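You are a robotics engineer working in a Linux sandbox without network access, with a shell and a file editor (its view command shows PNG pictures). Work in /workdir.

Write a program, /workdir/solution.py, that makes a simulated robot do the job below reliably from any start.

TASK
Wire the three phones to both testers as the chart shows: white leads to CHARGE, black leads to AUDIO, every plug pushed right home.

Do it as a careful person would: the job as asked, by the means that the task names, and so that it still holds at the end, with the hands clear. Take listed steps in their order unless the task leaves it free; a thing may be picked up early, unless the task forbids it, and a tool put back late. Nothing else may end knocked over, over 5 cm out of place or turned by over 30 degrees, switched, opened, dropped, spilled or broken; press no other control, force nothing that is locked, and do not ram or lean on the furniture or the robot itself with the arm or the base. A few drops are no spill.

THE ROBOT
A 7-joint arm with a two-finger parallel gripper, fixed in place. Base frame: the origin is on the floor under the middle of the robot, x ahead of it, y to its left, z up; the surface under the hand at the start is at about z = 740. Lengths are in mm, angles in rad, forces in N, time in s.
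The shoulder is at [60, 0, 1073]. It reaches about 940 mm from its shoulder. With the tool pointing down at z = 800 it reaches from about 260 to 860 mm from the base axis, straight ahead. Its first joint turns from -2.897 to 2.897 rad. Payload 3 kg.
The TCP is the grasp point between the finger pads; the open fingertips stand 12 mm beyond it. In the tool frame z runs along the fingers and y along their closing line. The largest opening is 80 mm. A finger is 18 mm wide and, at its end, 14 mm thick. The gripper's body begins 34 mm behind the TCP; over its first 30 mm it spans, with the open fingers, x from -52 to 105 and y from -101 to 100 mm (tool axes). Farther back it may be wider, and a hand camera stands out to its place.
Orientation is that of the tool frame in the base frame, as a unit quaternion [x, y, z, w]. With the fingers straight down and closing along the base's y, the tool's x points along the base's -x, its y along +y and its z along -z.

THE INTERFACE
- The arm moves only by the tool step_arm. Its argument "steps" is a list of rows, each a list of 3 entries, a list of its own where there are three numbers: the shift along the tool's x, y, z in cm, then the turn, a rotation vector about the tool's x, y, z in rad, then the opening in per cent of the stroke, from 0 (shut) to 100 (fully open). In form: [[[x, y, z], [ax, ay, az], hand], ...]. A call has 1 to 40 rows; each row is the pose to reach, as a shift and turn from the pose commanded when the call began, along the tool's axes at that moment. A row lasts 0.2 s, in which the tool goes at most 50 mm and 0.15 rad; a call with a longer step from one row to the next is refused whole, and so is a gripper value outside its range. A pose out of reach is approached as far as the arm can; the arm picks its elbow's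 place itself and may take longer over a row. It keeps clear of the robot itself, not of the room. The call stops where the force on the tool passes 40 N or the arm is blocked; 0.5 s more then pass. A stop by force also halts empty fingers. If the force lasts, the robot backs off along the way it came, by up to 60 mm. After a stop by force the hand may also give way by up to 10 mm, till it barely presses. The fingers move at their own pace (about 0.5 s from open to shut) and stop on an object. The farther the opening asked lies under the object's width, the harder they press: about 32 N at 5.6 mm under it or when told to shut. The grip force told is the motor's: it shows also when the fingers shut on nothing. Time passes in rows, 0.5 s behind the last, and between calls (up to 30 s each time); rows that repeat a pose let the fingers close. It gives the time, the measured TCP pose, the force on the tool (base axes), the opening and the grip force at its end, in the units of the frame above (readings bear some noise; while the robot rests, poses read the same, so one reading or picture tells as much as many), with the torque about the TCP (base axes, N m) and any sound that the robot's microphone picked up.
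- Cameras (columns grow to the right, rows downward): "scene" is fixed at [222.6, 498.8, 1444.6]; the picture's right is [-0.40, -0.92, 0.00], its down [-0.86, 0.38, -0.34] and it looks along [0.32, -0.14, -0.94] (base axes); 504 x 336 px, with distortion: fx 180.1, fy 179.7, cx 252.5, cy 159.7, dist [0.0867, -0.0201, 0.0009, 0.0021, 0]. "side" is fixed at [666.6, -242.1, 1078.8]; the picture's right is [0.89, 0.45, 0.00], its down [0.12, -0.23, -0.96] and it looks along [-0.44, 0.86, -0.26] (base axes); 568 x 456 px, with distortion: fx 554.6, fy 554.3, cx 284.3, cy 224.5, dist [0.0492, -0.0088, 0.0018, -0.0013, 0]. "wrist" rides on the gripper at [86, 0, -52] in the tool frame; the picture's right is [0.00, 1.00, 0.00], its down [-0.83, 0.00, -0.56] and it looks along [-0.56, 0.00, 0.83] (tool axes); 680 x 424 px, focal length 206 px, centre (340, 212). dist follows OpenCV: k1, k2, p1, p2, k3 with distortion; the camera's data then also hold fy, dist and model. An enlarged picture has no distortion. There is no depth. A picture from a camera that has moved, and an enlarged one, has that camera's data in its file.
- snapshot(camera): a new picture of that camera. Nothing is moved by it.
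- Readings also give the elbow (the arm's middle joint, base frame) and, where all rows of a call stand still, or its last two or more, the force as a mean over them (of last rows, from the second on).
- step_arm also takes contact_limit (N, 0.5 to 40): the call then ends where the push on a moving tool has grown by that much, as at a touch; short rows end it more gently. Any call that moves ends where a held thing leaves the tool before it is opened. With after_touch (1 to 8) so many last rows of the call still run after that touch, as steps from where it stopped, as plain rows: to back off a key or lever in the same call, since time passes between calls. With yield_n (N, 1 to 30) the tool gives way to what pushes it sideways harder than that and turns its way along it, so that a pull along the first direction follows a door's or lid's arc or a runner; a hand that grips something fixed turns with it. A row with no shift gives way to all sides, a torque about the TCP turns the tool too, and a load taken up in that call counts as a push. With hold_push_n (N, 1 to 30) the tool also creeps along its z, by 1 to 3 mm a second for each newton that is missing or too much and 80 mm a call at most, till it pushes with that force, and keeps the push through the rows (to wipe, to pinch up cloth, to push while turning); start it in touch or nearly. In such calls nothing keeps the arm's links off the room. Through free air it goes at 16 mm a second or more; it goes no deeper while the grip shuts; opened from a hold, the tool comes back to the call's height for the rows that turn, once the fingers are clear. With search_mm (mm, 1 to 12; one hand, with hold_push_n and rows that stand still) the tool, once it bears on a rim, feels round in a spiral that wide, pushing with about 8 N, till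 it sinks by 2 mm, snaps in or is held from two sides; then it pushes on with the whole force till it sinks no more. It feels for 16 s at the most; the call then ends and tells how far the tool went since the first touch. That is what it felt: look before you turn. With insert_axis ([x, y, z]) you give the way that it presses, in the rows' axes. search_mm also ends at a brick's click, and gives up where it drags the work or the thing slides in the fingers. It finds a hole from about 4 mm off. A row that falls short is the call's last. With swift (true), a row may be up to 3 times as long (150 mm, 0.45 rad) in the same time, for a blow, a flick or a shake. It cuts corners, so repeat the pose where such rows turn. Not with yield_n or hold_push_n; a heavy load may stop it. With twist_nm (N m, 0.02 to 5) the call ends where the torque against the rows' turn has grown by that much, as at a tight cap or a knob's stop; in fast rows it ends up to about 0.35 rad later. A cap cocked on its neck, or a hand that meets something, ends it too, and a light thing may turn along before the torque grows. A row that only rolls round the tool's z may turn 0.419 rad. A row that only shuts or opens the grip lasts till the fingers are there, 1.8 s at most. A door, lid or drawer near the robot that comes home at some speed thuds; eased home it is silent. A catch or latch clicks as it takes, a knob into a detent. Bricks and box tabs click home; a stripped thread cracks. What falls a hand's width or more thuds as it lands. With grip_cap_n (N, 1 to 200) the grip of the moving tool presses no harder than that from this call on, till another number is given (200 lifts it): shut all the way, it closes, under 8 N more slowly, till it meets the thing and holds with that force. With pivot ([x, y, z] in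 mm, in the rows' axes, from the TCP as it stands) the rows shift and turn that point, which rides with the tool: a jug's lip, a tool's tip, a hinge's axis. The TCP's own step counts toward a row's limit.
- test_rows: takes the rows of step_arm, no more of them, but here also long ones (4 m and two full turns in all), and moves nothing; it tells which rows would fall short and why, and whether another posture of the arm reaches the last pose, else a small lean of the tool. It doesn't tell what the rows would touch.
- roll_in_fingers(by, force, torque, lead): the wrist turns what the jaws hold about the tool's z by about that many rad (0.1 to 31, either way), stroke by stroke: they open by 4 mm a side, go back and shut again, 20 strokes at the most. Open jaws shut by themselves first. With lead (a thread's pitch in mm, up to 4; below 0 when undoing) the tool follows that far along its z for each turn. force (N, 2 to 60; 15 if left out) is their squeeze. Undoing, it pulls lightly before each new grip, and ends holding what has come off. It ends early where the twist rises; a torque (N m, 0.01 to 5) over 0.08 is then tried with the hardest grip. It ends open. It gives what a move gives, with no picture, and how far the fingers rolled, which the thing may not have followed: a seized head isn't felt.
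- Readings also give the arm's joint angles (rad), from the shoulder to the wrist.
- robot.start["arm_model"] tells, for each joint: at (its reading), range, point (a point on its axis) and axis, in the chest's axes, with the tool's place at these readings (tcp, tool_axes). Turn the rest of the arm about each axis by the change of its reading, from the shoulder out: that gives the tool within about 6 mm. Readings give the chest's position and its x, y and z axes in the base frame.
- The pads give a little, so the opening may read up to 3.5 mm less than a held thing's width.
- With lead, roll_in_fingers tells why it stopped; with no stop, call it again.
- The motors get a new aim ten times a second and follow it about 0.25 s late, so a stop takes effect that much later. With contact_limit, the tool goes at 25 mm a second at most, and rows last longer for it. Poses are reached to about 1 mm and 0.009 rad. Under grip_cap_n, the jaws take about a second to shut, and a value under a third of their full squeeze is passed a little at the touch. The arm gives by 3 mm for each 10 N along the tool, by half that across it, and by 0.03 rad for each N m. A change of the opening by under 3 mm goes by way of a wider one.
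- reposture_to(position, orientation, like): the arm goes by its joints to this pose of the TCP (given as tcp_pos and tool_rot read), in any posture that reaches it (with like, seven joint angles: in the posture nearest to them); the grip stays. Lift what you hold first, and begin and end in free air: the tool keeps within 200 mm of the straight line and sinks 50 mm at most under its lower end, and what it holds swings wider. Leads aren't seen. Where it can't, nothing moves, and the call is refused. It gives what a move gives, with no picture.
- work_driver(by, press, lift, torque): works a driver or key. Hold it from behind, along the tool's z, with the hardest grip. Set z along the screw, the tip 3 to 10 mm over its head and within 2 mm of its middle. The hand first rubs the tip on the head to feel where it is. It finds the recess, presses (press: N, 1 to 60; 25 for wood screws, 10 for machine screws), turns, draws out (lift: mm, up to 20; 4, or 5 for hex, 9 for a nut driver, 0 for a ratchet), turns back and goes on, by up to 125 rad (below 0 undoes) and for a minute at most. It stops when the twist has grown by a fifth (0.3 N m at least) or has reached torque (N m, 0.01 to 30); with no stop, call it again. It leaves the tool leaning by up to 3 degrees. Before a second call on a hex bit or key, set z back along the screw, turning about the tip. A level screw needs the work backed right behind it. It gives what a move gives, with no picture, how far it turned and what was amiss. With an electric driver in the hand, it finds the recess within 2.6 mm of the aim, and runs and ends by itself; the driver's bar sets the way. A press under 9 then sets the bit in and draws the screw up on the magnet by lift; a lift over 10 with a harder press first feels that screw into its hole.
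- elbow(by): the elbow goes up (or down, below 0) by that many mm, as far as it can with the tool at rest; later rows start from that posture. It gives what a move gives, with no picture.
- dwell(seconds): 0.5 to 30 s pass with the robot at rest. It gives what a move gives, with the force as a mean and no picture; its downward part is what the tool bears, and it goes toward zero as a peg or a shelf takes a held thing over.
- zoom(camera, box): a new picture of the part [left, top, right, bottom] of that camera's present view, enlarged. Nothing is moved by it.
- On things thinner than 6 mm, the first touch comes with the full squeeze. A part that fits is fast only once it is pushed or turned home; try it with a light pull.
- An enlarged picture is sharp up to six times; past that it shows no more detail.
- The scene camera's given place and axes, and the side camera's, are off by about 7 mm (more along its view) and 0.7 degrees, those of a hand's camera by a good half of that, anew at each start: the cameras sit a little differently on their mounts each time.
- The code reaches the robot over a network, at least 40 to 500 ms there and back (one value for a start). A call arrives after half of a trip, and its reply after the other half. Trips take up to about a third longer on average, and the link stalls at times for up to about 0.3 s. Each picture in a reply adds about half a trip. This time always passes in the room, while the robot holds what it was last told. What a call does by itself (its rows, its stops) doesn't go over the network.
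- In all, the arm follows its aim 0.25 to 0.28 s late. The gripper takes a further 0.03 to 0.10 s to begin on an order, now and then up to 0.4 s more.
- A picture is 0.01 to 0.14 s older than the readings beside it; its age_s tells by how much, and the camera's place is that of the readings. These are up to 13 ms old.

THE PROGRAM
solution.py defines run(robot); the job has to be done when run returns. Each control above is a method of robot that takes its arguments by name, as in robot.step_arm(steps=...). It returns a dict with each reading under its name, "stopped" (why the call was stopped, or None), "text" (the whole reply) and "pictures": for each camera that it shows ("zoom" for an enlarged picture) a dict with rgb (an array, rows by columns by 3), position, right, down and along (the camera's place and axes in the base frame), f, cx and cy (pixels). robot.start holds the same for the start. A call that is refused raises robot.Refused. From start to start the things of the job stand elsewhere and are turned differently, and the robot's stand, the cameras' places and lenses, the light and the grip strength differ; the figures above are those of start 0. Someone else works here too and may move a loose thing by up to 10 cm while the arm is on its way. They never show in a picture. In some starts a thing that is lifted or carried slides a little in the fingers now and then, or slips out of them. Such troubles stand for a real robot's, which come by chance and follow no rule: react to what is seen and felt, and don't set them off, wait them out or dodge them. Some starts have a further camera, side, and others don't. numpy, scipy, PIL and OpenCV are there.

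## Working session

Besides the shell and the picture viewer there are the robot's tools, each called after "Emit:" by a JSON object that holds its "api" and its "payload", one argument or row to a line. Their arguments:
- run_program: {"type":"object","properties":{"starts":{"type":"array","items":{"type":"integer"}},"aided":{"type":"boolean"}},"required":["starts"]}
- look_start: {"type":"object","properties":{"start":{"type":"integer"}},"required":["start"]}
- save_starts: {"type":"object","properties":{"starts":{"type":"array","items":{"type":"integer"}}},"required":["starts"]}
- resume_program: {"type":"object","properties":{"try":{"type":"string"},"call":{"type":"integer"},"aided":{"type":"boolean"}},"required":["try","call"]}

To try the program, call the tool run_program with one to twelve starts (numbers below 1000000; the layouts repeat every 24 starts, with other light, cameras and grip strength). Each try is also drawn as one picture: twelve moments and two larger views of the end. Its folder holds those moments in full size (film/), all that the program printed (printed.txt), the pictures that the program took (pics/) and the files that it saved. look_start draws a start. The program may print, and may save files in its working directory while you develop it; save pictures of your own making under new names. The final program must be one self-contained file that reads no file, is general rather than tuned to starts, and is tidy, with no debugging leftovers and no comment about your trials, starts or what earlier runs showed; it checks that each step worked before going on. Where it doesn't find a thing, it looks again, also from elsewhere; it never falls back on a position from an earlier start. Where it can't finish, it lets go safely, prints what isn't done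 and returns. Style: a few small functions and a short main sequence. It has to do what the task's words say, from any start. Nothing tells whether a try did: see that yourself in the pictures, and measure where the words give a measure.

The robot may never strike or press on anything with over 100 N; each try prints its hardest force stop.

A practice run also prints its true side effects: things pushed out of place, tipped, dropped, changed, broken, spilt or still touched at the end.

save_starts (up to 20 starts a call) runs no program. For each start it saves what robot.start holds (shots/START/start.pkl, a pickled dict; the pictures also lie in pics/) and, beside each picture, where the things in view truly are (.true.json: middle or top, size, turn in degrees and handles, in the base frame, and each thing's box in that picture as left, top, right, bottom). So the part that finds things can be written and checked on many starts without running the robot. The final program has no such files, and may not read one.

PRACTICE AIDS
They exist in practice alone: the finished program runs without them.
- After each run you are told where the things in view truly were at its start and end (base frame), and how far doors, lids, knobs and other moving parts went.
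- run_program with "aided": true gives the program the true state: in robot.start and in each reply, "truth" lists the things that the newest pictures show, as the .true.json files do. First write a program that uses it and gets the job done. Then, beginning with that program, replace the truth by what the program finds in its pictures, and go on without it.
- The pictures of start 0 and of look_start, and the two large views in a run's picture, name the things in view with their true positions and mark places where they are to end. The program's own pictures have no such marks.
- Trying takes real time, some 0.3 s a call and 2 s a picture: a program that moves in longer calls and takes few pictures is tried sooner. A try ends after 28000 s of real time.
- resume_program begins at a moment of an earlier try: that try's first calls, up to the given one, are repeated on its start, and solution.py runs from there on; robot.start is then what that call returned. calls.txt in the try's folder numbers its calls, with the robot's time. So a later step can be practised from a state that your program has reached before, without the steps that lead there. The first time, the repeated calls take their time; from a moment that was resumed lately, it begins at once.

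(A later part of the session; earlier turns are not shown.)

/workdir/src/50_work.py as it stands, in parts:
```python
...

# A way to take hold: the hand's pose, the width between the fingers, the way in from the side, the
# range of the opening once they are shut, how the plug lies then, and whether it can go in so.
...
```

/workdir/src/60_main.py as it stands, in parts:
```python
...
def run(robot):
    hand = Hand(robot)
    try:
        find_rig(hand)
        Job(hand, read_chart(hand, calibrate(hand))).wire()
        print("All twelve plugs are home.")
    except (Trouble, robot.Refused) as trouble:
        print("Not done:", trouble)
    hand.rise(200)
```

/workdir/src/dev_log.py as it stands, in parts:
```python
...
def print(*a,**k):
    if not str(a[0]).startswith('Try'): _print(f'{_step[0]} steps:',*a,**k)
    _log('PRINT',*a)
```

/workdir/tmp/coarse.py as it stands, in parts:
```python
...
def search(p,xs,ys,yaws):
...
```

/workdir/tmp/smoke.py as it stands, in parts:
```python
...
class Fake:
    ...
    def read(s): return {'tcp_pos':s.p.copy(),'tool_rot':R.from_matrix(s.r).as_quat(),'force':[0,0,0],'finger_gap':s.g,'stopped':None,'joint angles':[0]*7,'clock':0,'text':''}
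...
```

```bash
cd /workdir/tmp && cat > ins.py <<'E'
import sys,re,glob
for a in sys.argv[1:]:
    d,n=a.split(':'); blks=open(f'/workdir/runs/{d}/log.txt').read().split('===== step ')[1:]
    blk=[b for b in blks if int(b.split()[0])==int(n)][0]
    i=blk.index('** ready'); j=blk.index('** pushed'); j=blk.index('\n',j)
    print('###',a)
    for l in blk[i:j].split('\n'):
        l=re.sub(r' J \[.*?\]','',l); l=re.sub(r'^\d+ t\d+ step_a ','',l); l=re.sub(r'insert_=\[.*?\]','',l); print(re.sub(r' +',' ',l)[:230])
E
python ins.py 022_start106:9 022_start106:11 022_start110:20 022_start115:14 022_start115:15
```

```text
### 022_start106:9
** ready: [s-83] front at [-16.7 1.1 -1. ] TRUE slim front [ -5.6 -81.7] z36.0 h-0 tilt96
n12 contact=5 pos [-31.9 -82.3 43.6] h0 F [-1.6 0. -0.7] gap 11.0 touch 
n1 pos [-32.8 -82.9 45. ] h0 F [0.2 0.6 0. ] gap 11.0 
n4 hold_pu=10 search_=4.0 pos [-25.4 -82.4 45.7] h0 F [-6.5 -0. -0.5] gap 11.1 STOP stopped in row 4: it sank and bears again, or is held from two sides; the commanded pose is now the measured one 
 TEXT mean force: [-4.6, -4.63, -0.54] | the tool went since the first touch: [4.5, 4.7, 2.0] | stopped in row 4: it sank and bears again, or is held from two sides; the commanded pose is now the measured one
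n13 contact=9.5 pos [-23.4 -82.7 45.2] h0 F [-0.5 -0.4 1.3] gap 11.1 touch 
n1 pos [-24. -82.6 46. ] h-0 F [ 0.1 -0. 0.2] gap 11.1 
n1 pos [-25. -82.6 46.2] h-0 F [-0.2 0.4 0.7] gap 11.1 
n4 hold_pu=10 search_=5.0 pos [ -8.3 -81.4 52.1] h0 F [-5.3 -0.3 2.8] gap 11.1 STOP stopped in row 4: it sank and bears again, or is held from two sides; the commanded pose is now the measured one 
 TEXT mean force: [-3.53, -3.92, 2.84] | the tool went since the first touch: [5.4, 6.5, 5.2] | stopped in row 4: it sank and bears again, or is held from two sides; the commanded pose is now the measured one
n6 contact=14.7 pos [ -8.1 -81.9 52.3] h0 F [-1.1 1. 0.3] gap 11.1 touch 
n1 pos [ -7.7 -82.1 52.3] h0 F [-1.9 0.5 0.5] gap 11.1 
n1 pos [ -7.8 -82.4 52.4] h0 F [-0. -0.1 0.1] gap 11.1 
n4 hold_pu=10 search_=6.0 pos [ 17.8 -80.8 59. ] h0 F [-6. -0.1 1.8] gap 11.1 STOP stopped in row 4: it sank and bears again, or is held from two sides; the commanded pose is now the measured one 
 TEXT mean force: [-4.23, -4.32, 1.83] | the tool went since the first touch: [17.1, 19.4, 6.7] | stopped in row 4: it sank and bears again, or is held from two sides; the commanded pose is now the measured one
n6 contact=18.0 pos [ 17.9 -80.6 58.1] h0 F [-0.6 0.3 1.4] gap 11.1 touch 
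n1 pos [ 18. -80.3 58.3] h0 F [-1.3 -0.7 1.3] gap 11.1 
** pushed True False [32.8 2.6 12.6]
### 022_start106:11
** ready: [s-83] front at [-13. 0. -0.] TRUE slim front [-17.1 -85.2] z36.0 h-11 tilt64
n10 contact=5 pos [-20.2 -82.5 45. ] h0 F [-0.5 -0.2 0.8] gap 11.4 touch 
n1 pos [-20.8 -83.2 45. ] h0 F [-0.5 0.4 -0.1] gap 11.4 
n4 hold_pu=10 search_=4.0 pos [-13.8 -81.6 50.5] h0 F [-7.5 -0.1 3.4] gap 11.4 STOP stopped in row 4: it sank and bears again, or is held from two sides; the commanded pose is now the measured one 
 TEXT mean force: [-5.18, -5.39, 3.43] | the tool went since the first touch: [3.7, 5.5, 5.5] | stopped in row 4: it sank and bears again, or is held from two sides; the commanded pose is now the measured one
n7 contact=8.5 pos [-13.6 -81.5 50.6] h0 F [-3.7 -0.6 1. ] gap 11.4 touch 
n1 pos [-13.6 -81.6 50.6] h0 F [-3.7 1.1 1.2] gap 11.4 
n1 pos [-13.6 -81.6 50.6] h0 F [-1.8 0.9 2.8] gap 11.4 
n4 hold_pu=10 search_=5.0 pos [ -2.8 -80.8 59.4] h1 F [-7.1 0.2 2. ] gap 0.0 STOP stopped in row 4: the held thing left the tool; the commanded pose is now the measured one 
 TEXT mean force: [-5.14, -4.9, 2.03] | the tool went since the first touch: [6.8, 8.0, 8.9] | stopped in row 4: the held thing left the tool; the commanded pose is now the measured one
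n6 contact=12.9 pos [ 6.4 -81.4 59. ] h1 F [0.1 0.3 0.3] gap 0.0 
n1 pos [ 6.3 -81.4 59. ] h1 F [-0. 0.2 -0.2] gap 0.0 
n1 pos [ 6.3 -81.4 59. ] h1 F [-0.2 0.6 -0.3] gap 0.0 
n4 hold_pu=10 search_=6.0 pos [ 85.6 -81.7 59.4] h1 F [-0.7 -0. 1. ] gap 0.0 
 TEXT mean force: [-0.43, -0.5, 1.03]
n6 contact=23.3 pos [ 95.2 -81.6 59.7] h1 F [-0.1 -0.2 0.2] gap 0.0 
n1 pos [ 95.2 -81.6 59.9] h1 F [ 0.1 -0.1 0. ] gap 0.0 
** pushed True False [108.6 1.2 14.9]
### 022_start110:20
** ready: [s3] front at [-12.9 -0. 0.6] TRUE slim front [-13.9 3.3] z37.0 h0 tilt92
n10 contact=5 pos [-38.5 3.6 45.5] h0 F [-1.9 -0.4 1. ] gap 3.2 touch 
n10 contact=14.1 pos [-38.2 3.4 44.3] h0 F [-2.8 -0.2 -0.1] gap 3.2 touch 
n1 pos [-38. 2.8 45.7] h-0 F [-2.6 -0.2 -0.3] gap 3.2 
n1 pos [-38.6 3.9 45.9] h-0 F [ 0.2 -0.5 -0.4] gap 3.2 
n4 hold_pu=10 search_=5.0 pos [-7.8 4.5 52.8] h0 F [-4.7 -0.2 1. ] gap 3.2 STOP stopped in row 4: it sank and bears again, or is held from two sides; the commanded pose is now the measured one 
 TEXT mean force: [-3.23, -3.46, 0.98] | the tool went since the first touch: [20.3, 22.1, 7.6] | stopped in row 4: it sank and bears again, or is held from two sides; the commanded pose is now the measured one
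n6 contact=15.3 pos [-7.7 4.4 52.8] h0 F [-1.6 -0.4 1.7] gap 3.1 touch 
n1 pos [-7.8 4.5 52.9] h0 F [-0.9 -0.1 0.6] gap 3.1 
n1 pos [-7.8 4.5 52.9] h0 F [-0.1 0.7 0.6] gap 3.1 
n4 hold_pu=10 search_=6.0 pos [18. 5.2 58.6] h0 F [-6.2 -0.4 1.7] gap 3.1 STOP stopped in row 4: it sank and bears again, or is held from two sides; the commanded pose is now the measured one 
 TEXT mean force: [-4.11, -4.63, 1.67] | the tool went since the first touch: [17.8, 18.6, 6.0] | stopped in row 4: it sank and bears again, or is held from two sides; the commanded pose is now the measured one
n6 contact=17.8 pos [18.1 5.3 58.7] h0 F [-0.2 -0.6 0.6] gap 3.1 touch 
n1 pos [18.1 5.3 59.1] h0 F [-1.4 -0.2 0.5] gap 3.1 
** pushed True False [51.5 2.2 12.4]
### 022_start115:14
** ready: [s-83] front at [-13.3 0. -0.4] TRUE slim front [-14.7 -78.9] z37.0 h19 tilt74
n10 contact=5 pos [-22.1 -82.2 44.9] h-0 F [-1.1 0.2 0.7] gap 9.8 touch 
n1 pos [-22.7 -83. 44.9] h-0 F [-0.5 0.4 -0.1] gap 9.8 
n4 hold_pu=10 search_=4.0 pos [-16.8 -80.6 54.7] h0 F [-7.6 -0.2 1.2] gap 6.0 
 TEXT mean force: [-5.22, -5.56, 1.15] | the tool went since the first touch: [0.1, 2.6, 9.4]
n8 contact=8.4 pos [-16.8 -80.8 55.2] h0 F [-3.7 0.7 1.9] gap 6.0 touch 
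n1 pos [-16.9 -81.1 55. ] h0 F [-4.2 1.6 0.5] gap 6.0 
n1 pos [-17.3 -81.6 55.1] h0 F [-0.2 -0.2 0.4] gap 6.0 
n4 hold_pu=10 search_=5.0 pos [ 7.8 -80.6 57. ] h0 F [-5.2 0.3 1.5] gap 6.0 STOP stopped in row 4: it sank and bears again, or is held from two sides; the commanded pose is now the measured one 
 TEXT mean force: [-3.85, -3.46, 1.46] | the tool went since the first touch: [16.5, 18.0, 2.3] | stopped in row 4: it sank and bears again, or is held from two sides; the commanded pose is now the measured one
n6 contact=14.8 pos [ 7.8 -80.6 57.2] h0 F [-2.7 0.7 1. ] gap 6.0 touch 
n1 pos [ 7.8 -80.6 57.2] h0 F [-1.1 -0.1 0.5] gap 6.0 
n1 pos [ 6.8 -81.3 57.1] h0 F [0.5 0.4 0.4] gap 6.0 
n4 hold_pu=10 search_=6.0 pos [ 16.2 -78.5 62.5] h-0 F [-7.6 0.2 2.4] gap 6.0 STOP stopped in row 4: it sank and bears again, or is held from two sides; the commanded pose is now the measured one 
 TEXT mean force: [-5.53, -5.25, 2.45] | the tool went since the first touch: [4.0, 7.6, 5.3] | stopped in row 4: it sank and bears again, or is held from two sides; the commanded pose is now the measured one
n6 contact=16.4 pos [ 24.9 -78.3 62.5] h-0 F [-0.1 0. -1.1] gap 6.0 
n1 pos [ 25.4 -78.7 62.6] h-0 F [ 0.2 0.8 -0.2] gap 6.0 
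** pushed True False [39.8 3.8 17.9]
### 022_start115:15
** ready: [w198] front at [-15. 0.1 0.5] TRUE wide front [-15. 197.5] z32.0 h-0 tilt71
n11 contact=5 pos [-24.8 198.9 49.8] h0 F [-1.7 -0.4 0.7] gap 15.0 touch 
n1 pos [-24.8 198.9 49.7] h0 F [0.7 1.3 0.5] gap 15.0 
n4 hold_pu=10 search_=4.0 pos [-11.1 198. 52.2] h-0 F [-6.1 -0.4 1.4] gap 15.0 STOP stopped in row 4: it sank and bears again, or is held from two sides; the commanded pose is now the measured one 
 TEXT mean force: [-4.04, -4.57, 1.41] | the tool went since the first touch: [10.1, 8.7, 2.4] | stopped in row 4: it sank and bears again, or is held from two sides; the commanded pose is now the measured one
n6 contact=9.9 pos [-11.1 198. 52.3] h-0 F [0.1 0.1 0.4] gap 15.0 touch 
n1 pos [-11.1 198. 52.2] h-0 F [-0. -0.1 -0.1] gap 15.0 
n1 pos [-11.2 198.1 52.2] h-0 F [-0.4 -0.2 -0.4] gap 15.0 
n4 hold_pu=10 search_=5.0 pos [-11.2 202.9 57.1] h-0 F [-7.9 -0.4 0.4] gap 14.5 
 TEXT mean force: [-5.29, -5.91, 0.36] | the tool went since the first touch: [-3.4, 3.5, 5.1]
n6 contact=12.1 pos [-11.3 202.3 58.1] h-0 F [-2.1 0.2 0. ] gap 14.6 touch 
n1 pos [-11.2 202.3 59. ] h0 F [-2.2 -0. -0.5] gap 14.6 
n1 pos [-12. 203.3 60.4] h0 F [0.2 0.5 0.1] gap 14.6 
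n4 hold_pu=10 search_=6.0 pos [-11.2 203.1 66.3] h0 F [-8.1 0.1 0.3] gap 14.5 
 TEXT mean force: [-5.77, -5.64, 0.31] | the tool went since the first touch: [0.2, -0.2, 6.3]
n6 contact=15.9 pos [-11.1 201.6 66.6] h-0 F [-7. -0.4 2.2] gap 14.6 touch 
n1 pos [-11.5 200.5 65.5] h-0 F [-0.5 0.1 0. ] gap 14.6 
** pushed True False [ 4.9 1.9 15.7]
```

```bash
cd /workdir/tmp && cat > ins2.py <<'E'
import sys,re,glob,collections
import numpy as np
cnt=collections.Counter()
for d in sorted(glob.glob('/workdir/runs/01[789]_start*')+glob.glob('/workdir/runs/02[1-9]_start*')):
    try: blks=open(d+'/log.txt').read().split('===== step ')[1:]
    except: continue
    for blk in blks:
        if '** ready' not in blk or '** pushed' not in blk: continue
        i=blk.index('** ready'); j=blk.index('** pushed'); j2=blk.index('\n',j)
        L=blk[i:j2].split('\n'); kind=L[0][11]; draw='draw out' in blk
        S=sum('search_' in l and 'TEXT' not in l for l in L); snap='True True' in L[-1] or 'snap' in blk[i:j]
        cnt[kind,'D' if draw else '',S,snap]+=1
        if S and (kind!='j' or not snap or S>1) and len(sys.argv)>1:
            P=[np.array(re.search(r'pos \[(.*?)\]',l)[1].split(),float) for l in L[1:-1] if ' pos [' in l]
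            end=np.array(re.search(r'\[(.*?)\]',L[-1])[1].split(),float); off=end-P[-1]
            seq=' '.join(('S' if 'search_' in l else 'p')+'%.0f,%.0f,%.0f'%tuple(np.array(re.search(r'pos \[(.*?)\]',l)[1].split(),float)+off) for l in L[1:-1] if ' pos [' in l and ('search_' in l or 'contact' in l))
            m=re.search(r'TRUE \S+ front \[(.*?)\] z(\S+) h(\S+) tilt(\S+)',L[0]); y=float(re.search(r'\[\w([-\d]+)\]',L[0])[1]); fa=np.array(re.search(r'front at \[(.*?)\]',L[0])[1].split(),float)
            t='' if not m else 'dx%.0f dy%.1f z%.0f h%s t%s'%(float(m[1].split()[0])-fa[0],float(m[1].split()[1])-y,float(m[2]),m[3],m[4])
            print(d[-12:].split('/')[-1],blk.split()[0],kind,'D'*draw,t,'|',seq,'SNAP' if snap else 'no')
for k in sorted(cnt): print(k,cnt[k])
E
python ins2.py 1
```

```text
017_start1 8 j   | p-14,0,-0 S-5,-1,2 p-4,-1,2 S-2,0,2 p-0,0,2 SNAP
017_start1 13 w  dx2 dy-0.5 z35 h-1 t88 | p-11,0,0 S-3,-1,0 p-2,-0,0 SNAP
017_start12 3 w  dx0 dy0.5 z35 h0 t90 | p-9,0,-1 S0,0,-0 p0,0,-0 SNAP
017_start12 9 s  dx0 dy-0.5 z36 h0 t88 | p-6,-0,-1 S-1,-0,-1 p-0,0,-1 SNAP
017_start12 14 w  dx1 dy-0.4 z37 h1 t81 | p-10,0,0 S-2,0,-0 p-2,0,-0 SNAP
017_start12 15 s  dx-3 dy-0.2 z34 h-1 t79 | p-4,-1,-1 p-4,-0,-1 S3,-0,2 p3,-0,2 SNAP
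017_start12 17 j  dx-1 dy4.0 z34 h25 t78 | p-18,1,-2 S-5,0,5 p-5,0,4 S-3,0,2 p2,-0,0 SNAP
017_start5 9 s  dx1 dy0.8 z36 h-0 t91 | p-6,1,-1 S0,0,-1 p0,0,-1 SNAP
017_start5 10 w  dx2 dy0.0 z35 h-0 t90 | p-10,-0,-0 S-0,-0,-0 p-0,-0,-0 SNAP
017_start8 3 s  dx1 dy-0.4 z35 h-0 t90 | p-6,0,-1 S-1,-1,-1 p-1,-1,-1 SNAP
017_start8 8 w  dx6 dy-0.1 z35 h-0 t89 | p-14,-1,-0 S-6,-1,3 p-6,-1,3 S-5,-1,3 p-5,-1,2 SNAP
018_start26 1 w  dx0 dy0.6 z35 h0 t90 | p-8,0,-0 S-1,0,-0 p0,0,-0 SNAP
018_start26 13 w  dx-7 dy0.6 z35 h0 t90 | p-0,1,-1 p4,0,-1 S5,-0,-0 p5,-0,-0 S5,-1,-0 p5,-1,-0 no
018_start27 14 j  dx-1 dy-0.3 z32 h0 t90 | p-13,-0,-1 S-3,-0,2 p-2,-0,2 S1,-0,2 p1,-0,2 SNAP
018_start28 3 w  dx2 dy0.0 z35 h-0 t90 | p-12,2,-0 S-5,-1,0 p-2,-0,0 SNAP
018_start28 4 s  dx0 dy-0.8 z35 h-0 t90 | p-6,0,-1 S-1,-2,0 p0,-1,0 SNAP
018_start28 10 w  dx-0 dy-0.2 z35 h-0 t90 | p-8,-0,0 S0,-0,0 p0,-0,0 SNAP
018_start31 8 w  dx4 dy-0.2 z36 h-0 t92 | p-9,0,-0 S-5,1,-0 p-4,1,-0 SNAP
018_start31 23 j  dx1 dy0.0 z35 h-0 t87 | p-14,-0,-0 S-6,0,1 p-6,0,1 S-5,1,2 p-5,0,2 S-4,0,1 p-1,0,1 SNAP
018_start33 6 s  dx1 dy0.3 z33 h-0 t85 | p-7,-1,-1 S0,1,1 p1,0,1 SNAP
018_start33 9 s  dx5 dy-0.2 z36 h-0 t88 | p-10,-0,-0 S-5,-0,-0 p-5,-0,-0 SNAP
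018_start33 16 j   | p-14,0,-1 S-6,0,4 p-6,0,4 S-5,0,2 p-4,-0,2 S-3,0,1 p1,1,0 SNAP
018_start35 2 s  dx-0 dy0.2 z35 h0 t90 | p-7,0,-1 S1,0,-1 p1,0,-1 SNAP
018_start35 4 w  dx0 dy0.2 z34 h0 t90 | p-9,0,-2 S0,0,-1 p0,0,-0 SNAP
018_start35 11 j   | p-13,0,-0 S-5,1,1 p-5,1,1 S-1,0,-0 p0,0,-0 SNAP
018_start38 5 w  dx-1 dy0.8 z35 h1 t89 | p-8,0,-1 S0,-0,-0 p1,0,-0 SNAP
018_start38 7 w  dx-1 dy0.0 z36 h-0 t90 | p-8,1,-1 S0,-0,-0 p1,-0,-0 SNAP
018_start38 12 s  dx2 dy-1.0 z36 h-0 t92 | p-7,-0,-1 S-3,-0,-1 p-2,-0,-1 SNAP
018_start39 11 j  dx5 dy0.2 z33 h-0 t88 | p-18,-0,-0 S-8,-0,3 p-8,-0,2 S-5,-0,2 p-4,-0,2 SNAP
018_start39 12 j  dx3 dy-1.0 z36 h-0 t78 | p-18,-1,-0 S-10,0,1 p-10,0,1 S-3,-1,-2 p-2,-1,-3 SNAP
018_start40 9 w  dx-0 dy-0.1 z35 h-0 t90 | p-9,-0,-0 S-0,0,0 p0,0,0 SNAP
018_start40 11 s  dx0 dy-0.1 z36 h-0 t91 | p-7,-0,-1 S0,0,-1 p0,0,-1 SNAP
018_start40 12 w  dx12 dy-0.5 z35 h-2 t89 | p-12,0,-1 S-11,-1,-2 p-11,-1,-2 SNAP
018_start41 8 w  dx0 dy0.2 z36 h-0 t90 | p-8,0,-1 S-1,-0,-1 p1,-0,-0 SNAP
018_start42 4 j   | p-13,-0,-1 S-4,-0,1 p-4,-0,1 S0,1,1 p0,0,1 SNAP
018_start42 5 w  dx0 dy0.0 z36 h-0 t90 | p-9,0,-1 S-1,0,-1 p0,0,-1 SNAP
018_start42 12 j  dx-0 dy-0.5 z37 h-2 t96 | p-14,0,-0 S-4,-1,-1 p-4,-1,-1 S-0,-0,2 p0,-0,2 SNAP
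018_start42 17 s  dx2 dy0.1 z36 h-0 t91 | p-7,-0,-1 S-2,1,2 p-2,1,2 SNAP
019_start24 12 w  dx1 dy0.4 z37 h-0 t90 | p-9,-0,-1 S-0,0,-1 p-0,0,-1 SNAP
019_start34 5 w  dx0 dy0.1 z35 h0 t90 | p-9,-1,-0 S-1,0,-0 p0,0,-0 SNAP
019_start34 10 w  dx0 dy1.0 z35 h0 t89 | p-9,0,-0 S0,0,0 p0,0,0 SNAP
019_start34 12 j   | p-14,0,0 S-5,0,2 p-4,0,2 S-2,0,2 p-1,1,2 SNAP
019_start37 5 j  dx1 dy0.0 z33 h-0 t93 | p-13,0,0 S-2,-2,5 p-2,-2,4 S-1,-2,4 p-0,-1,4 SNAP
019_start37 6 j  dx0 dy0.5 z33 h-0 t92 | p-14,-0,0 S-5,-1,1 p-4,-1,1 S-1,-1,1 p-0,-1,1 SNAP
019_start37 8 w  dx-0 dy-0.3 z35 h-0 t90 | p-8,0,-0 p-1,-0,-0 S1,-0,-0 p1,-0,-0 SNAP
019_start37 10 j   | p-15,1,-1 S-5,-0,3 p-5,-0,3 S-2,-1,3 p-1,-1,3 SNAP
019_start37 11 w  dx1 dy0.3 z36 h-0 t90 | p-8,-0,-1 S-2,-1,-0 p-1,-1,-0 SNAP
019_start37 12 s  dx2 dy0.3 z37 h-0 t90 | p-7,0,-1 S-3,-2,-2 p-1,-1,-2 SNAP
019_start43 2 s  dx2 dy0.0 z35 h-0 t96 | p-6,-0,-0 p-5,0,-1 S0,0,-3 p1,0,-3 SNAP
019_start44 12 s  dx0 dy0.6 z36 h-0 t90 | p-8,0,-1 S-3,-1,-0 p-2,-1,-1 S0,-1,-1 p0,-0,-1 SNAP
019_start45 2 j  dx2 dy0.4 z33 h-0 t92 | p-14,0,-0 S-6,-0,1 p-5,-0,1 S-3,-0,1 p-2,-0,1 SNAP
019_start45 4 w  dx3 dy-0.1 z35 h-0 t89 | p-9,0,0 S-4,-1,0 p-3,-0,0 SNAP
019_start45 7 w  dx-0 dy0.4 z35 h-0 t90 | p-8,0,-1 S0,-0,-0 p0,0,-0 SNAP
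019_start45 11 s  dx-0 dy-0.3 z35 h-0 t90 | p-7,-0,-1 S-1,0,-0 p1,0,-0 SNAP
019_start45 17 s  dx8 dy-0.1 z36 h-1 t85 | p-11,-0,1 S-9,0,-0 p-8,0,-1 SNAP
019_start46 3 w  dx1 dy-0.8 z35 h-1 t91 | p-9,-1,-1 S0,0,-0 p0,0,-0 SNAP
019_start46 5 j  dx1 dy0.1 z35 h-0 t89 | p-13,1,-1 S-4,0,0 p-3,0,0 S-0,0,0 p-0,0,0 SNAP
019_start46 12 j  dx2 dy0.9 z36 h-0 t95 | p-14,1,-2 S-6,1,-3 p-6,1,-3 S-2,-1,-0 p-2,-0,-0 SNAP
019_start47 6 s  dx2 dy0.8 z36 h0 t89 | p-7,-0,-0 S-2,-1,-2 p-2,-1,-2 SNAP
019_start47 9 w  dx-1 dy0.6 z36 h0 t88 | p-5,-0,-0 p-2,-0,-0 S0,0,0 p1,0,0 SNAP
019_start47 11 s  dx0 dy0.6 z37 h0 t90 | p-6,-0,-0 S0,0,-2 p1,0,-2 SNAP
019_start50 5 w  dx0 dy0.4 z35 h-0 t90 | p-9,0,-1 S-0,-1,-0 p-0,-1,-0 SNAP
019_start50 6 s  dx0 dy0.4 z36 h-0 t91 | p-6,0,-2 S0,-0,-1 p0,-1,-1 SNAP
019_start52 3 w  dx0 dy0.5 z35 h0 t90 | p-7,0,-0 p-3,0,-0 S-1,0,-0 p-0,0,-0 SNAP
019_start52 9 j  dx0 dy-0.9 z34 h0 t90 | p-13,-0,0 S-4,0,1 p-4,-0,1 S-0,-0,1 p-0,-0,1 SNAP
019_start52 14 j  dx-15 dy-0.4 z33 h-180 t79 | p-20,-1,-1 S-15,-0,2 p-14,-0,2 S-7,-1,5 p-7,-1,4 S-6,-1,3 p1,-1,-1 SNAP
019_start55 3 w  dx1 dy0.6 z35 h0 t90 | p-9,1,-1 S-1,-0,-0 p-0,0,-0 SNAP
019_start55 9 w  dx5 dy0.4 z36 h0 t90 | p-9,0,-0 S-5,-0,-0 p-4,-0,-0 SNAP
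019_start55 14 j  dx1 dy0.5 z34 h2 t86 | p-13,0,0 S-5,-0,2 p-5,-0,2 S-1,1,2 p1,0,1 SNAP
019_start55 21 j  dx-13 dy0.9 z34 h171 t82 | p-16,0,-0 S-9,-0,4 p-9,-0,4 S-6,-0,2 p-1,-0,0 SNAP
019_start62 3 j  dx1 dy-0.5 z34 h-0 t87 | p-14,-0,-0 S-4,1,1 p-4,1,1 S-2,0,1 p0,1,1 SNAP
019_start62 15 j   | p-15,-0,-1 S-7,0,-4 p-7,0,-4 S-6,-0,-3 p-6,-0,-3 S-5,1,-1 p-1,0,-1 SNAP
021_start25 1 w  dx-0 dy0.3 z36 h1 t91 | p-8,1,-1 S0,1,0 p1,1,0 SNAP
021_start25 2 s  dx-0 dy-1.4 z37 h-0 t91 | p-6,-1,-0 S1,0,-1 p1,1,-1 SNAP
021_start25 6 j  dx-1 dy-0.7 z36 h-0 t92 | p-13,-1,-0 S-3,1,-1 p-3,1,-1 S1,1,-1 p1,1,-1 SNAP
021_start25 7 w  dx1 dy-0.8 z36 h-0 t90 | p-8,0,-0 S-2,1,-0 p-0,1,-0 SNAP
021_start25 10 s D dx0 dy-0.9 z36 h-0 t91 | p-6,-1,-1 S-0,-0,2 p-0,0,1 SNAP
021_start25 11 w  dx9 dy0.9 z37 h2 t85 | p-17,0,-1 S-13,1,-1 p-13,1,-1 S-13,2,-4 p-13,2,-5 S-13,-5,-7 p-7,-3,-12 no
021_start25 12 w  dx0 dy0.3 z35 h-1 t90 | p-9,-1,-1 S-2,1,-0 p0,1,-0 SNAP
021_start28 1 w  dx0 dy-0.3 z36 h-0 t90 | p-8,0,-1 S-1,-0,-0 p0,-0,-0 SNAP
021_start28 11 j  dx2 dy-0.1 z34 h-0 t85 | p-15,0,-0 S-6,-0,2 p-6,-0,2 S-2,-1,2 p-0,-1,2 SNAP
021_start28 15 s  dx1 dy0.4 z37 h1 t88 | p-6,0,-0 S-2,-0,-1 p-1,-0,-1 SNAP
021_start29 1 w  dx0 dy-0.3 z35 h0 t90 | p-9,0,-0 S-0,-1,-0 p0,-0,-0 SNAP
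021_start29 11 w  dx1 dy0.9 z35 h1 t87 | p-9,-0,-0 S-2,0,0 p-1,0,0 SNAP
021_start29 13 j   | p-15,-0,0 S-5,-1,-2 p-5,-1,-2 S-2,-0,-2 p-1,-0,-2 SNAP
021_start29 19 j  dx1 dy-0.1 z33 h1 t89 | p-15,0,-2 S-5,0,2 p-4,-0,2 S-1,-0,2 p-0,-0,2 SNAP
021_start31 5 w  dx0 dy-0.5 z36 h-0 t93 | p-8,-0,-1 S0,0,-0 p0,0,-0 SNAP
021_start31 7 s  dx0 dy-0.2 z36 h-0 t90 | p-8,0,-1 S0,0,-0 p1,0,-0 SNAP
021_start31 17 j  dx-14 dy-5.0 z31 h-139 t87 | p-19,-0,0 S-14,-0,1 p-14,-0,1 S-5,0,4 p-4,0,4 S-1,-0,4 p0,-0,3 SNAP
021_start36 3 s  dx-2 dy-0.2 z35 h-0 t90 | p-6,0,-1 S1,0,-0 p1,0,-0 SNAP
021_start36 13 s  dx2 dy-0.5 z35 h-0 t66 | p-14,-1,-2 S-7,-0,4 p-6,-0,4 S-4,2,9 p-2,2,12 S36,3,20 p36,3,20 no
021_start36 16 w D dx-0 dy0.1 z35 h-0 t90 | p-7,1,-1 p-6,1,-1 S-0,-1,1 p1,0,0 SNAP
021_start36 18 s  dx-12 dy0.0 z35 h180 t90 | p-10,0,-0 S-8,1,-6 p-8,2,-6 SNAP
021_start38 5 w  dx0 dy-0.8 z34 h-0 t90 | p-10,-1,0 S-1,-0,0 p0,-0,0 SNAP
021_start38 9 s  dx2 dy0.5 z35 h-0 t90 | p-8,1,-1 S-2,-0,-0 p-2,0,-1 SNAP
021_start38 11 w  dx-21 dy0.5 z36 h180 t87 | p-11,-1,-0 S-3,-0,-0 p-3,-0,-0 SNAP
021_start38 13 j   | p-17,-0,-2 S-7,-0,3 p-6,-0,3 S-3,-0,3 p-3,-0,2 SNAP
021_start43 8 j   | p-16,-1,-1 S-7,0,-3 p-7,0,-3 S-6,1,1 p-6,1,0 S-3,0,0 p-2,0,0 SNAP
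021_start43 16 w  dx1 dy-0.2 z35 h1 t86 | p-9,1,0 S-7,1,2 p-7,1,2 S-7,-1,3 p-7,-0,3 S-6,-1,5 p-6,-0,5 no
021_start43 19 s D dx-0 dy-0.2 z34 h-1 t87 | p-6,0,-1 S-0,-2,2 p0,-1,2 SNAP
021_start43 20 w  dx0 dy-0.3 z35 h-0 t89 | p-9,0,-1 S0,0,-1 p0,0,-1 SNAP
021_start43 24 s  dx4 dy0.6 z35 h-0 t90 | p-9,0,-1 S-5,1,-0 p-4,1,-0 SNAP
021_start45 3 j  dx0 dy-0.3 z33 h-0 t89 | p-13,1,-1 S-3,-0,2 p-3,-0,2 S0,-0,2 p1,-0,2 SNAP
021_start45 7 w  dx-0 dy1.0 z36 h-0 t90 | p-9,0,-0 S0,-0,-0 p1,-0,-0 SNAP
021_start45 14 j   | p-13,0,0 S-4,-0,2 p-4,-0,2 S-1,0,2 p0,0,2 SNAP
021_start46 1 w  dx1 dy-0.2 z35 h-0 t90 | p-9,-0,-1 S0,-0,-0 p0,0,-0 SNAP
021_start46 3 w  dx0 dy0.8 z37 h-0 t90 | p-8,0,0 S-1,-0,1 p0,-0,1 SNAP
021_start46 17 s  dx2 dy0.2 z36 h-0 t89 | p-7,0,0 S-3,0,0 p-1,-0,0 SNAP
021_start46 22 j  dx0 dy0.2 z33 h-0 t89 | p-13,-0,-2 S-3,-0,2 p-3,0,2 S1,-1,5 p2,-1,4 SNAP
021_start46 30 s  dx7 dy-0.1 z38 h-1 t80 | p-12,0,0 S-8,-0,-0 p-7,-0,-0 SNAP
021_start46 31 j  dx-1 dy5.0 z32 h37 t91 | p-14,0,-0 S-4,1,2 p-4,0,2 S0,0,3 p1,0,3 SNAP
021_start55 13 j  dx12 dy-2.0 z34 h-4 t92 | p-25,-2,-4 S-18,2,-2 p-18,2,-2 S-18,2,-2 p-18,2,-2 SNAP
021_start62 3 j  dx-0 dy0.2 z32 h-0 t87 | p-18,0,-1 S-4,-0,2 p-4,-0,2 S-1,-0,2 p0,-0,2 SNAP
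021_start62 7 w  dx0 dy0.2 z36 h1 t90 | p-8,0,-0 S0,0,0 p0,0,0 SNAP
021_start62 9 s  dx1 dy0.3 z35 h-0 t93 | p-6,-0,-1 S-1,0,-2 p-0,0,-1 SNAP
021_start62 10 s D dx2 dy-0.6 z35 h-1 t90 | p-6,0,-1 S-2,3,-2 p-2,3,-2 SNAP
021_start62 12 w  dx-20 dy1.1 z35 h180 t88 | p-12,1,0 S-3,0,-0 p-2,0,-0 SNAP
022_start100 1 w  dx-0 dy-0.5 z36 h-0 t90 | p-9,-1,-1 S0,0,-0 p0,0,-0 SNAP
022_start100 15 j  dx-12 dy0.4 z36 h180 t78 | p-17,0,-0 S-10,-0,3 p-10,-0,3 S-4,-1,-2 p-3,-0,-2 SNAP
022_start103 5 w  dx-0 dy-0.3 z35 h-0 t90 | p-8,1,-1 S0,-0,-0 p1,-0,-0 SNAP
022_start103 13 j  dx10 dy0.6 z33 h1 t85 | p-24,0,-0 S-15,-1,4 p-15,-1,3 S-8,-0,0 p-6,-0,-0 SNAP
022_start103 16 j  dx-4 dy-6.6 z31 h-59 t86 | p-14,0,-1 S-4,-0,4 p-4,-0,4 S-0,-1,4 p0,-1,4 SNAP
022_start105 1 w  dx0 dy-1.0 z35 h0 t90 | p-10,0,-1 S0,0,-0 p0,0,-0 SNAP
022_start105 8 j  dx-0 dy0.1 z33 h0 t90 | p-14,0,-1 S-4,0,2 p-3,0,2 S0,0,3 p0,0,3 SNAP
022_start105 11 w  dx-0 dy-0.1 z36 h0 t90 | p-9,1,-0 S0,1,0 p1,1,0 SNAP
022_start106 9 s  dx11 dy1.3 z36 h-0 t96 | p-17,1,-2 S-11,0,0 p-9,0,-0 S6,1,6 p7,1,7 S33,2,13 p33,2,12 no
022_start106 11 s  dx-4 dy-2.2 z36 h-11 t64 | p-7,0,0 S-0,1,6 p-0,1,6 S11,2,14 p20,1,14 S99,1,14 p109,1,15 no
022_start106 18 s  dx-0 dy-0.8 z34 h-7 t64 | p-11,1,-2 S-5,1,4 p-4,1,4 S0,0,8 p0,0,8 S3,-0,14 p12,-1,17 no
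022_start106 24 s  dx-1 dy-0.1 z35 h-0 t83 | p-6,0,1 S1,0,1 p1,1,1 SNAP
022_start108 12 w  dx-1 dy-0.1 z36 h1 t88 | p-8,1,-0 S0,-0,-0 p1,0,-0 SNAP
022_start108 15 s D dx2 dy0.5 z33 h-0 t90 | p-8,-2,-0 S-4,1,0 p-2,1,0 SNAP
022_start108 25 s D dx3 dy-0.2 z36 h-0 t89 | p-8,-0,-2 S-3,-2,-4 p-3,-2,-4 SNAP
022_start108 30 s D dx-1 dy-0.2 z34 h-0 t94 | p-3,-1,-1 p-2,-0,-3 S0,1,-5 p0,1,-5 SNAP
022_start110 5 w  dx-0 dy0.4 z35 h0 t90 | p-8,1,-1 S0,0,-0 p0,0,-0 SNAP
022_start110 7 w  dx0 dy0.6 z36 h0 t91 | p-9,-0,0 S-0,0,-0 p1,0,-0 SNAP
022_start110 9 s  dx1 dy-0.4 z36 h0 t93 | p-7,0,-1 S-2,0,-1 p-2,0,-1 SNAP
022_start110 20 s D dx-1 dy0.3 z37 h0 t92 | p-5,1,-1 p-5,0,-2 S26,1,6 p26,1,6 S51,2,12 p52,2,12 no
022_start113 9 w  dx1 dy-0.5 z36 h-0 t90 | p-7,-0,-1 p-4,-1,-1 S-1,-0,-1 p-0,0,-1 SNAP
022_start115 1 w  dx-0 dy0.1 z35 h-0 t93 | p-8,0,-0 S1,0,0 p1,0,0 SNAP
022_start115 9 s  dx2 dy0.4 z35 h-0 t91 | p-6,-1,-1 S-2,0,-1 p-1,0,-1 SNAP
022_start115 14 s  dx-1 dy4.1 z37 h19 t74 | p-8,0,0 S-2,2,10 p-2,2,10 S22,2,12 p22,2,12 S31,4,18 p39,4,18 no
022_start115 15 w  dx0 dy-0.5 z32 h-0 t71 | p-8,0,0 S5,-1,2 p5,-1,2 S5,4,7 p5,4,8 S5,4,16 p5,3,17 no
022_start115 33 w  dx-0 dy0.2 z38 h-0 t91 | p-8,-1,-2 S-7,-2,7 p-7,-3,7 S-7,-6,12 p-7,-9,11 S-7,-16,11 p-7,-15,9 no
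022_start115 35 w  dx6 dy0.2 z35 h-0 t89 | p-12,1,-0 S-6,-0,-0 p-6,-0,-0 SNAP
022_start117 6 w  dx3 dy-0.4 z38 h1 t90 | p-11,0,-2 S-4,0,-2 p-3,0,-2 SNAP
022_start117 9 w  dx-1 dy0.5 z36 h1 t92 | p-8,1,-1 S1,0,-0 p1,0,-0 SNAP
022_start118 10 s  dx2 dy0.1 z36 h0 t91 | p-6,-0,-1 S-2,1,-1 p-1,0,-1 SNAP
022_start118 13 j  dx1 dy0.3 z33 h0 t90 | p-14,0,-0 S-4,0,1 p-3,0,1 S-1,0,1 p-0,0,1 SNAP
022_start98 5 w  dx0 dy0.2 z35 h0 t89 | p-9,-0,-0 S-1,0,-0 p0,0,-0 SNAP
022_start98 8 j  dx0 dy0.2 z33 h0 t90 | p-13,-0,-0 S-3,-0,2 p-3,0,2 S0,-0,2 p1,-0,2 SNAP
022_start98 11 w  dx1 dy-0.8 z35 h0 t90 | p-10,-0,-0 S-1,-0,-0 p-0,0,0 SNAP
('j', '', 0, True) 247
('j', '', 1, True) 21
('j', '', 2, True) 36
('j', '', 3, True) 6
('j', 'D', 0, True) 11
('j', 'D', 1, True) 5
('s', '', 0, True) 124
('s', '', 1, True) 32
('s', '', 2, True) 1
('s', '', 3, False) 5
('s', 'D', 0, True) 7
('s', 'D', 1, True) 6
('s', 'D', 2, False) 1
('w', '', 0, True) 93
('w', '', 1, True) 57
('w', '', 2, False) 1
('w', '', 2, True) 1
('w', '', 3, False) 4
('w', 'D', 0, True) 8
('w', 'D', 1, True) 1
```

```bash
cd /workdir/tmp && python steps.py '01[789]_start*' '021_start*' | grep -E '####|shut to|pushed|cannot|no plug' | grep -B1 -E 'shut to|pushed|cannot|no plug' | grep -v '^--' | sed -e "s/PRINT//; s/All twelve plugs are home/OK/; s/the fingers //" | cut -c1-150 | head -100
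```

```text
##### 018_start26 13 steps [' OK.']
13 w(-25,280,34|75)>[w230] x100 sk-0.45  S S pushed True False  STOP [w230]1.7 PUSH (14 seats)
##### 018_start27 15 steps [' OK.']
13 j(-47,-120,34|81)>[j-166] ODD x71 sk-0.30  !shut to 10.0 mm (10 seats)
##### 018_start28 26 steps [" Not done: these sockets are still empty: [('jack', -24.0)]"]
17 j(-172,-77,146|31)>[j-24] ODD x36@z9.8 PLUG sk-0.15 e-12,-12 c4 !shut to 3.0 mm 
18 j(-143,-92,-19|37)>[j-24] ODD x47@z10.0 sk-0.15 e-8,-16 c10 !shut to 3.8 mm 
21 !no plug was found for the empty sock (11 seats)
23 j(-173,-76,157|40)>[j-24] ODD x39@z11.5 sk0.15 e-8,-16  !shut to 2.8 mm 
24 !no plug was found for the empty sock 
##### 018_start30 16 steps [' OK.']
9 j(-59,5,37|42)>[j-24] x43@z14.3 PLUG sk0.45 e-20,8  !shut to 0.0 mm 
##### 018_start31 24 steps [' OK.']
10 j(-84,-128,71|97)>[j62] x92 CABLE sk-0.15 e-16,16  !shut to 0.0 mm 
16 j(-45,-184,26|68)>[j62] x97@z7.0 CABLE sk0.45 e-16,24 c1 !shut to 0.0 mm 
17 j(-20,-192,37|55)>[j-198] ODD x95@z7.0 CABLE sk-0.90 e-8,20 c38 !shut to 0.0 mm 
19 j(-21,-249,11|63)>[j62] x82 CABLE sk-0.15 e-12,-24 c11 !shut to 0.1 mm 
##### 018_start33 16 steps [' OK.']
15 !no plug was found for the empty sock 
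##### 018_start35 14 steps [' OK.']
13 s(-13,282,23|98)>[s-83] x100 sk-0.45  !shut to 0.2 mm 
##### 018_start38 26 steps [" Not done: these sockets are still empty: [('wide', 230.0), ('jack', 62.0), ('jack', -198.0)]"]
14 w(-87,188,56|91)>[w230] x96 sk-0.60 e-20,8  !shut to 16.4 mm 
26 w(-15,120,17|65)>[w230] x44@z10.0 CABLE sk0.15 e-4,24  !shut to 0.2 mm 
##### 018_start41 16 steps [' OK.']
13 w(-119,96,-9|93)>[w166] x99 sk-0.60 e4,12  !shut to 20.6 mm 
##### 019_start43 16 steps [' OK.']
14 !no plug was found for the empty sock 
15 !no plug was found for the empty sock 
##### 019_start45 26 steps [" Not done: these sockets are still empty: [('jack', 62.0)]"]
16 s(-70,-193,-37|62)>[s-83] x65@z8.4 sk-0.30 e-20,-8 c31 !shut to 0.0 mm 
19 !no plug was found for the empty sock 
25 !no plug was found for the empty sock 
##### 019_start46 26 steps [" Not done: these sockets are still empty: [('wide', 198.0)]"]
17 w(-7,293,52|82)>[w198] x100 CABLE e-20,20  !shut to 0.0 mm 
18 w(-15,278,62|96)>[w198] x100 CABLE sk-0.60 e-28,16  !shut to 0.1 mm 
19 w(-11,224,45|59)>[w198] x56 !the plug cannot be reached 
20 w(-13,227,56|62)>[w198] x59 !the plug cannot be reached 
21 w(-12,224,52|73)>[w198] x65 !the plug cannot be reached (11 seats)
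22 w(-11,225,48|64)>[w198] x60 !the plug cannot be reached 
23 w(-13,228,58|61)>[w198] x66 !the plug cannot be reached 
24 w(-12,224,52|68)>[w198] x64 !the plug cannot be reached 
25 w(-11,225,45|64)>[w198] x58 !the plug cannot be reached (11 seats)
26 w(-13,227,56|60)>[w198] x59 !the plug cannot be reached 
##### 019_start55 22 steps [' OK.']
12 j(-20,-262,-2|80)>[j62] ODD x81 !the plug cannot be reached 
18 j(-52,-145,45|62)>[j-166] x73@z7.0 sk-0.30 e-24,12  !shut to 0.0 mm 
##### 019_start62 18 steps [' OK.']
11 w(-93,196,58|74)>[w230] x81 sk-0.30 e-16,4  !shut to 8.5 mm 
12 w(-91,200,58|66)>[w230] x93@z8.4 !shut to 7.3 mm 
##### 021_start25 15 steps [' OK.']
11 [s3]1.1 PUSH w(-147,164,69|88)>[w230] x95 sk-0.60 e-20,12 c5 S S S pushed False False  !the plug did not go in (10 seats)
##### 021_start36 34 steps [" Not done: these sockets are still empty: [('wide', 198.0), ('slim', -83.0)]"]
13 s(-111,62,-58|99)>[s-83] ODD x78@z9.2 sk-0.45 e24,0 c71 S S S pushed True False  [s-83]None [s-83]None [s-83]None 
19 s(-65,-25,-69|91)>[s-83] ODD x75@z13.6 PLUG sk-0.30 e-8,-8 c2 !shut to 0.2 mm 
23 [s3]2.4 PUSH [s-83]None [s-83]None [s-83]None w(-52,62,-172|63)>[w198] ODD x74@z6.9 PLUG sk0.15 e-32,0  !shut to 13.3 mm (14 seats)
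31 s(-65,-24,-107|97)>[s-83] ODD x57 PLUG sk-0.60 e-4,-20 c100 !shut to 5.9 mm 
##### 021_start43 24 steps [' OK.']
12 s(-57,176,17|73)>[s89] x100 sk0.60 e8,-12 c24 !shut to 1.5 mm 
16 [w230]None [w230]None [w230]None w(-134,-43,15|95)>[w230] x90 sk-0.60 e0,-4 c53 S S S pushed False False  !the plug did not go in (10 seats)
##### 021_start46 34 steps [" Not done: these sockets are still empty: [('jack', -24.0)]"]
8 w(-27,305,-19|60)>[w198] x92 CABLE e8,20 c1 !shut to 0.0 mm 
12 w(-49,281,-41|62)>[w198] x97 sk0.45 e-8,-8 c3 !shut to 20.5 mm 
14 s(-46,322,-4|85)>[s-83] x99 sk0.45 e0,8 c11 !shut to 0.1 mm 
23 j(-44,61,109|74)>[j-230] ODD x78@z10.6 !the plug cannot be reached 
24 j(-42,57,112|69)>[j-230] ODD x76@z9.2 !the plug cannot be reached 
25 [w230]1.0 [s3]None [s3]None [s3]None [j-24]None [j-24]None [j-24]None [j-230]None [j-230]None [j-230]None j(-42,53,108|83)>[j-230] ODD x75@z9.1 !th
32 !no plug was found for the empty sock 
##### 021_start55 15 steps [' OK.']
9 j(-26,-143,39|87)>[j-110] x96 CABLE sk-0.45 e-8,20  !shut to 7.7 mm 
```

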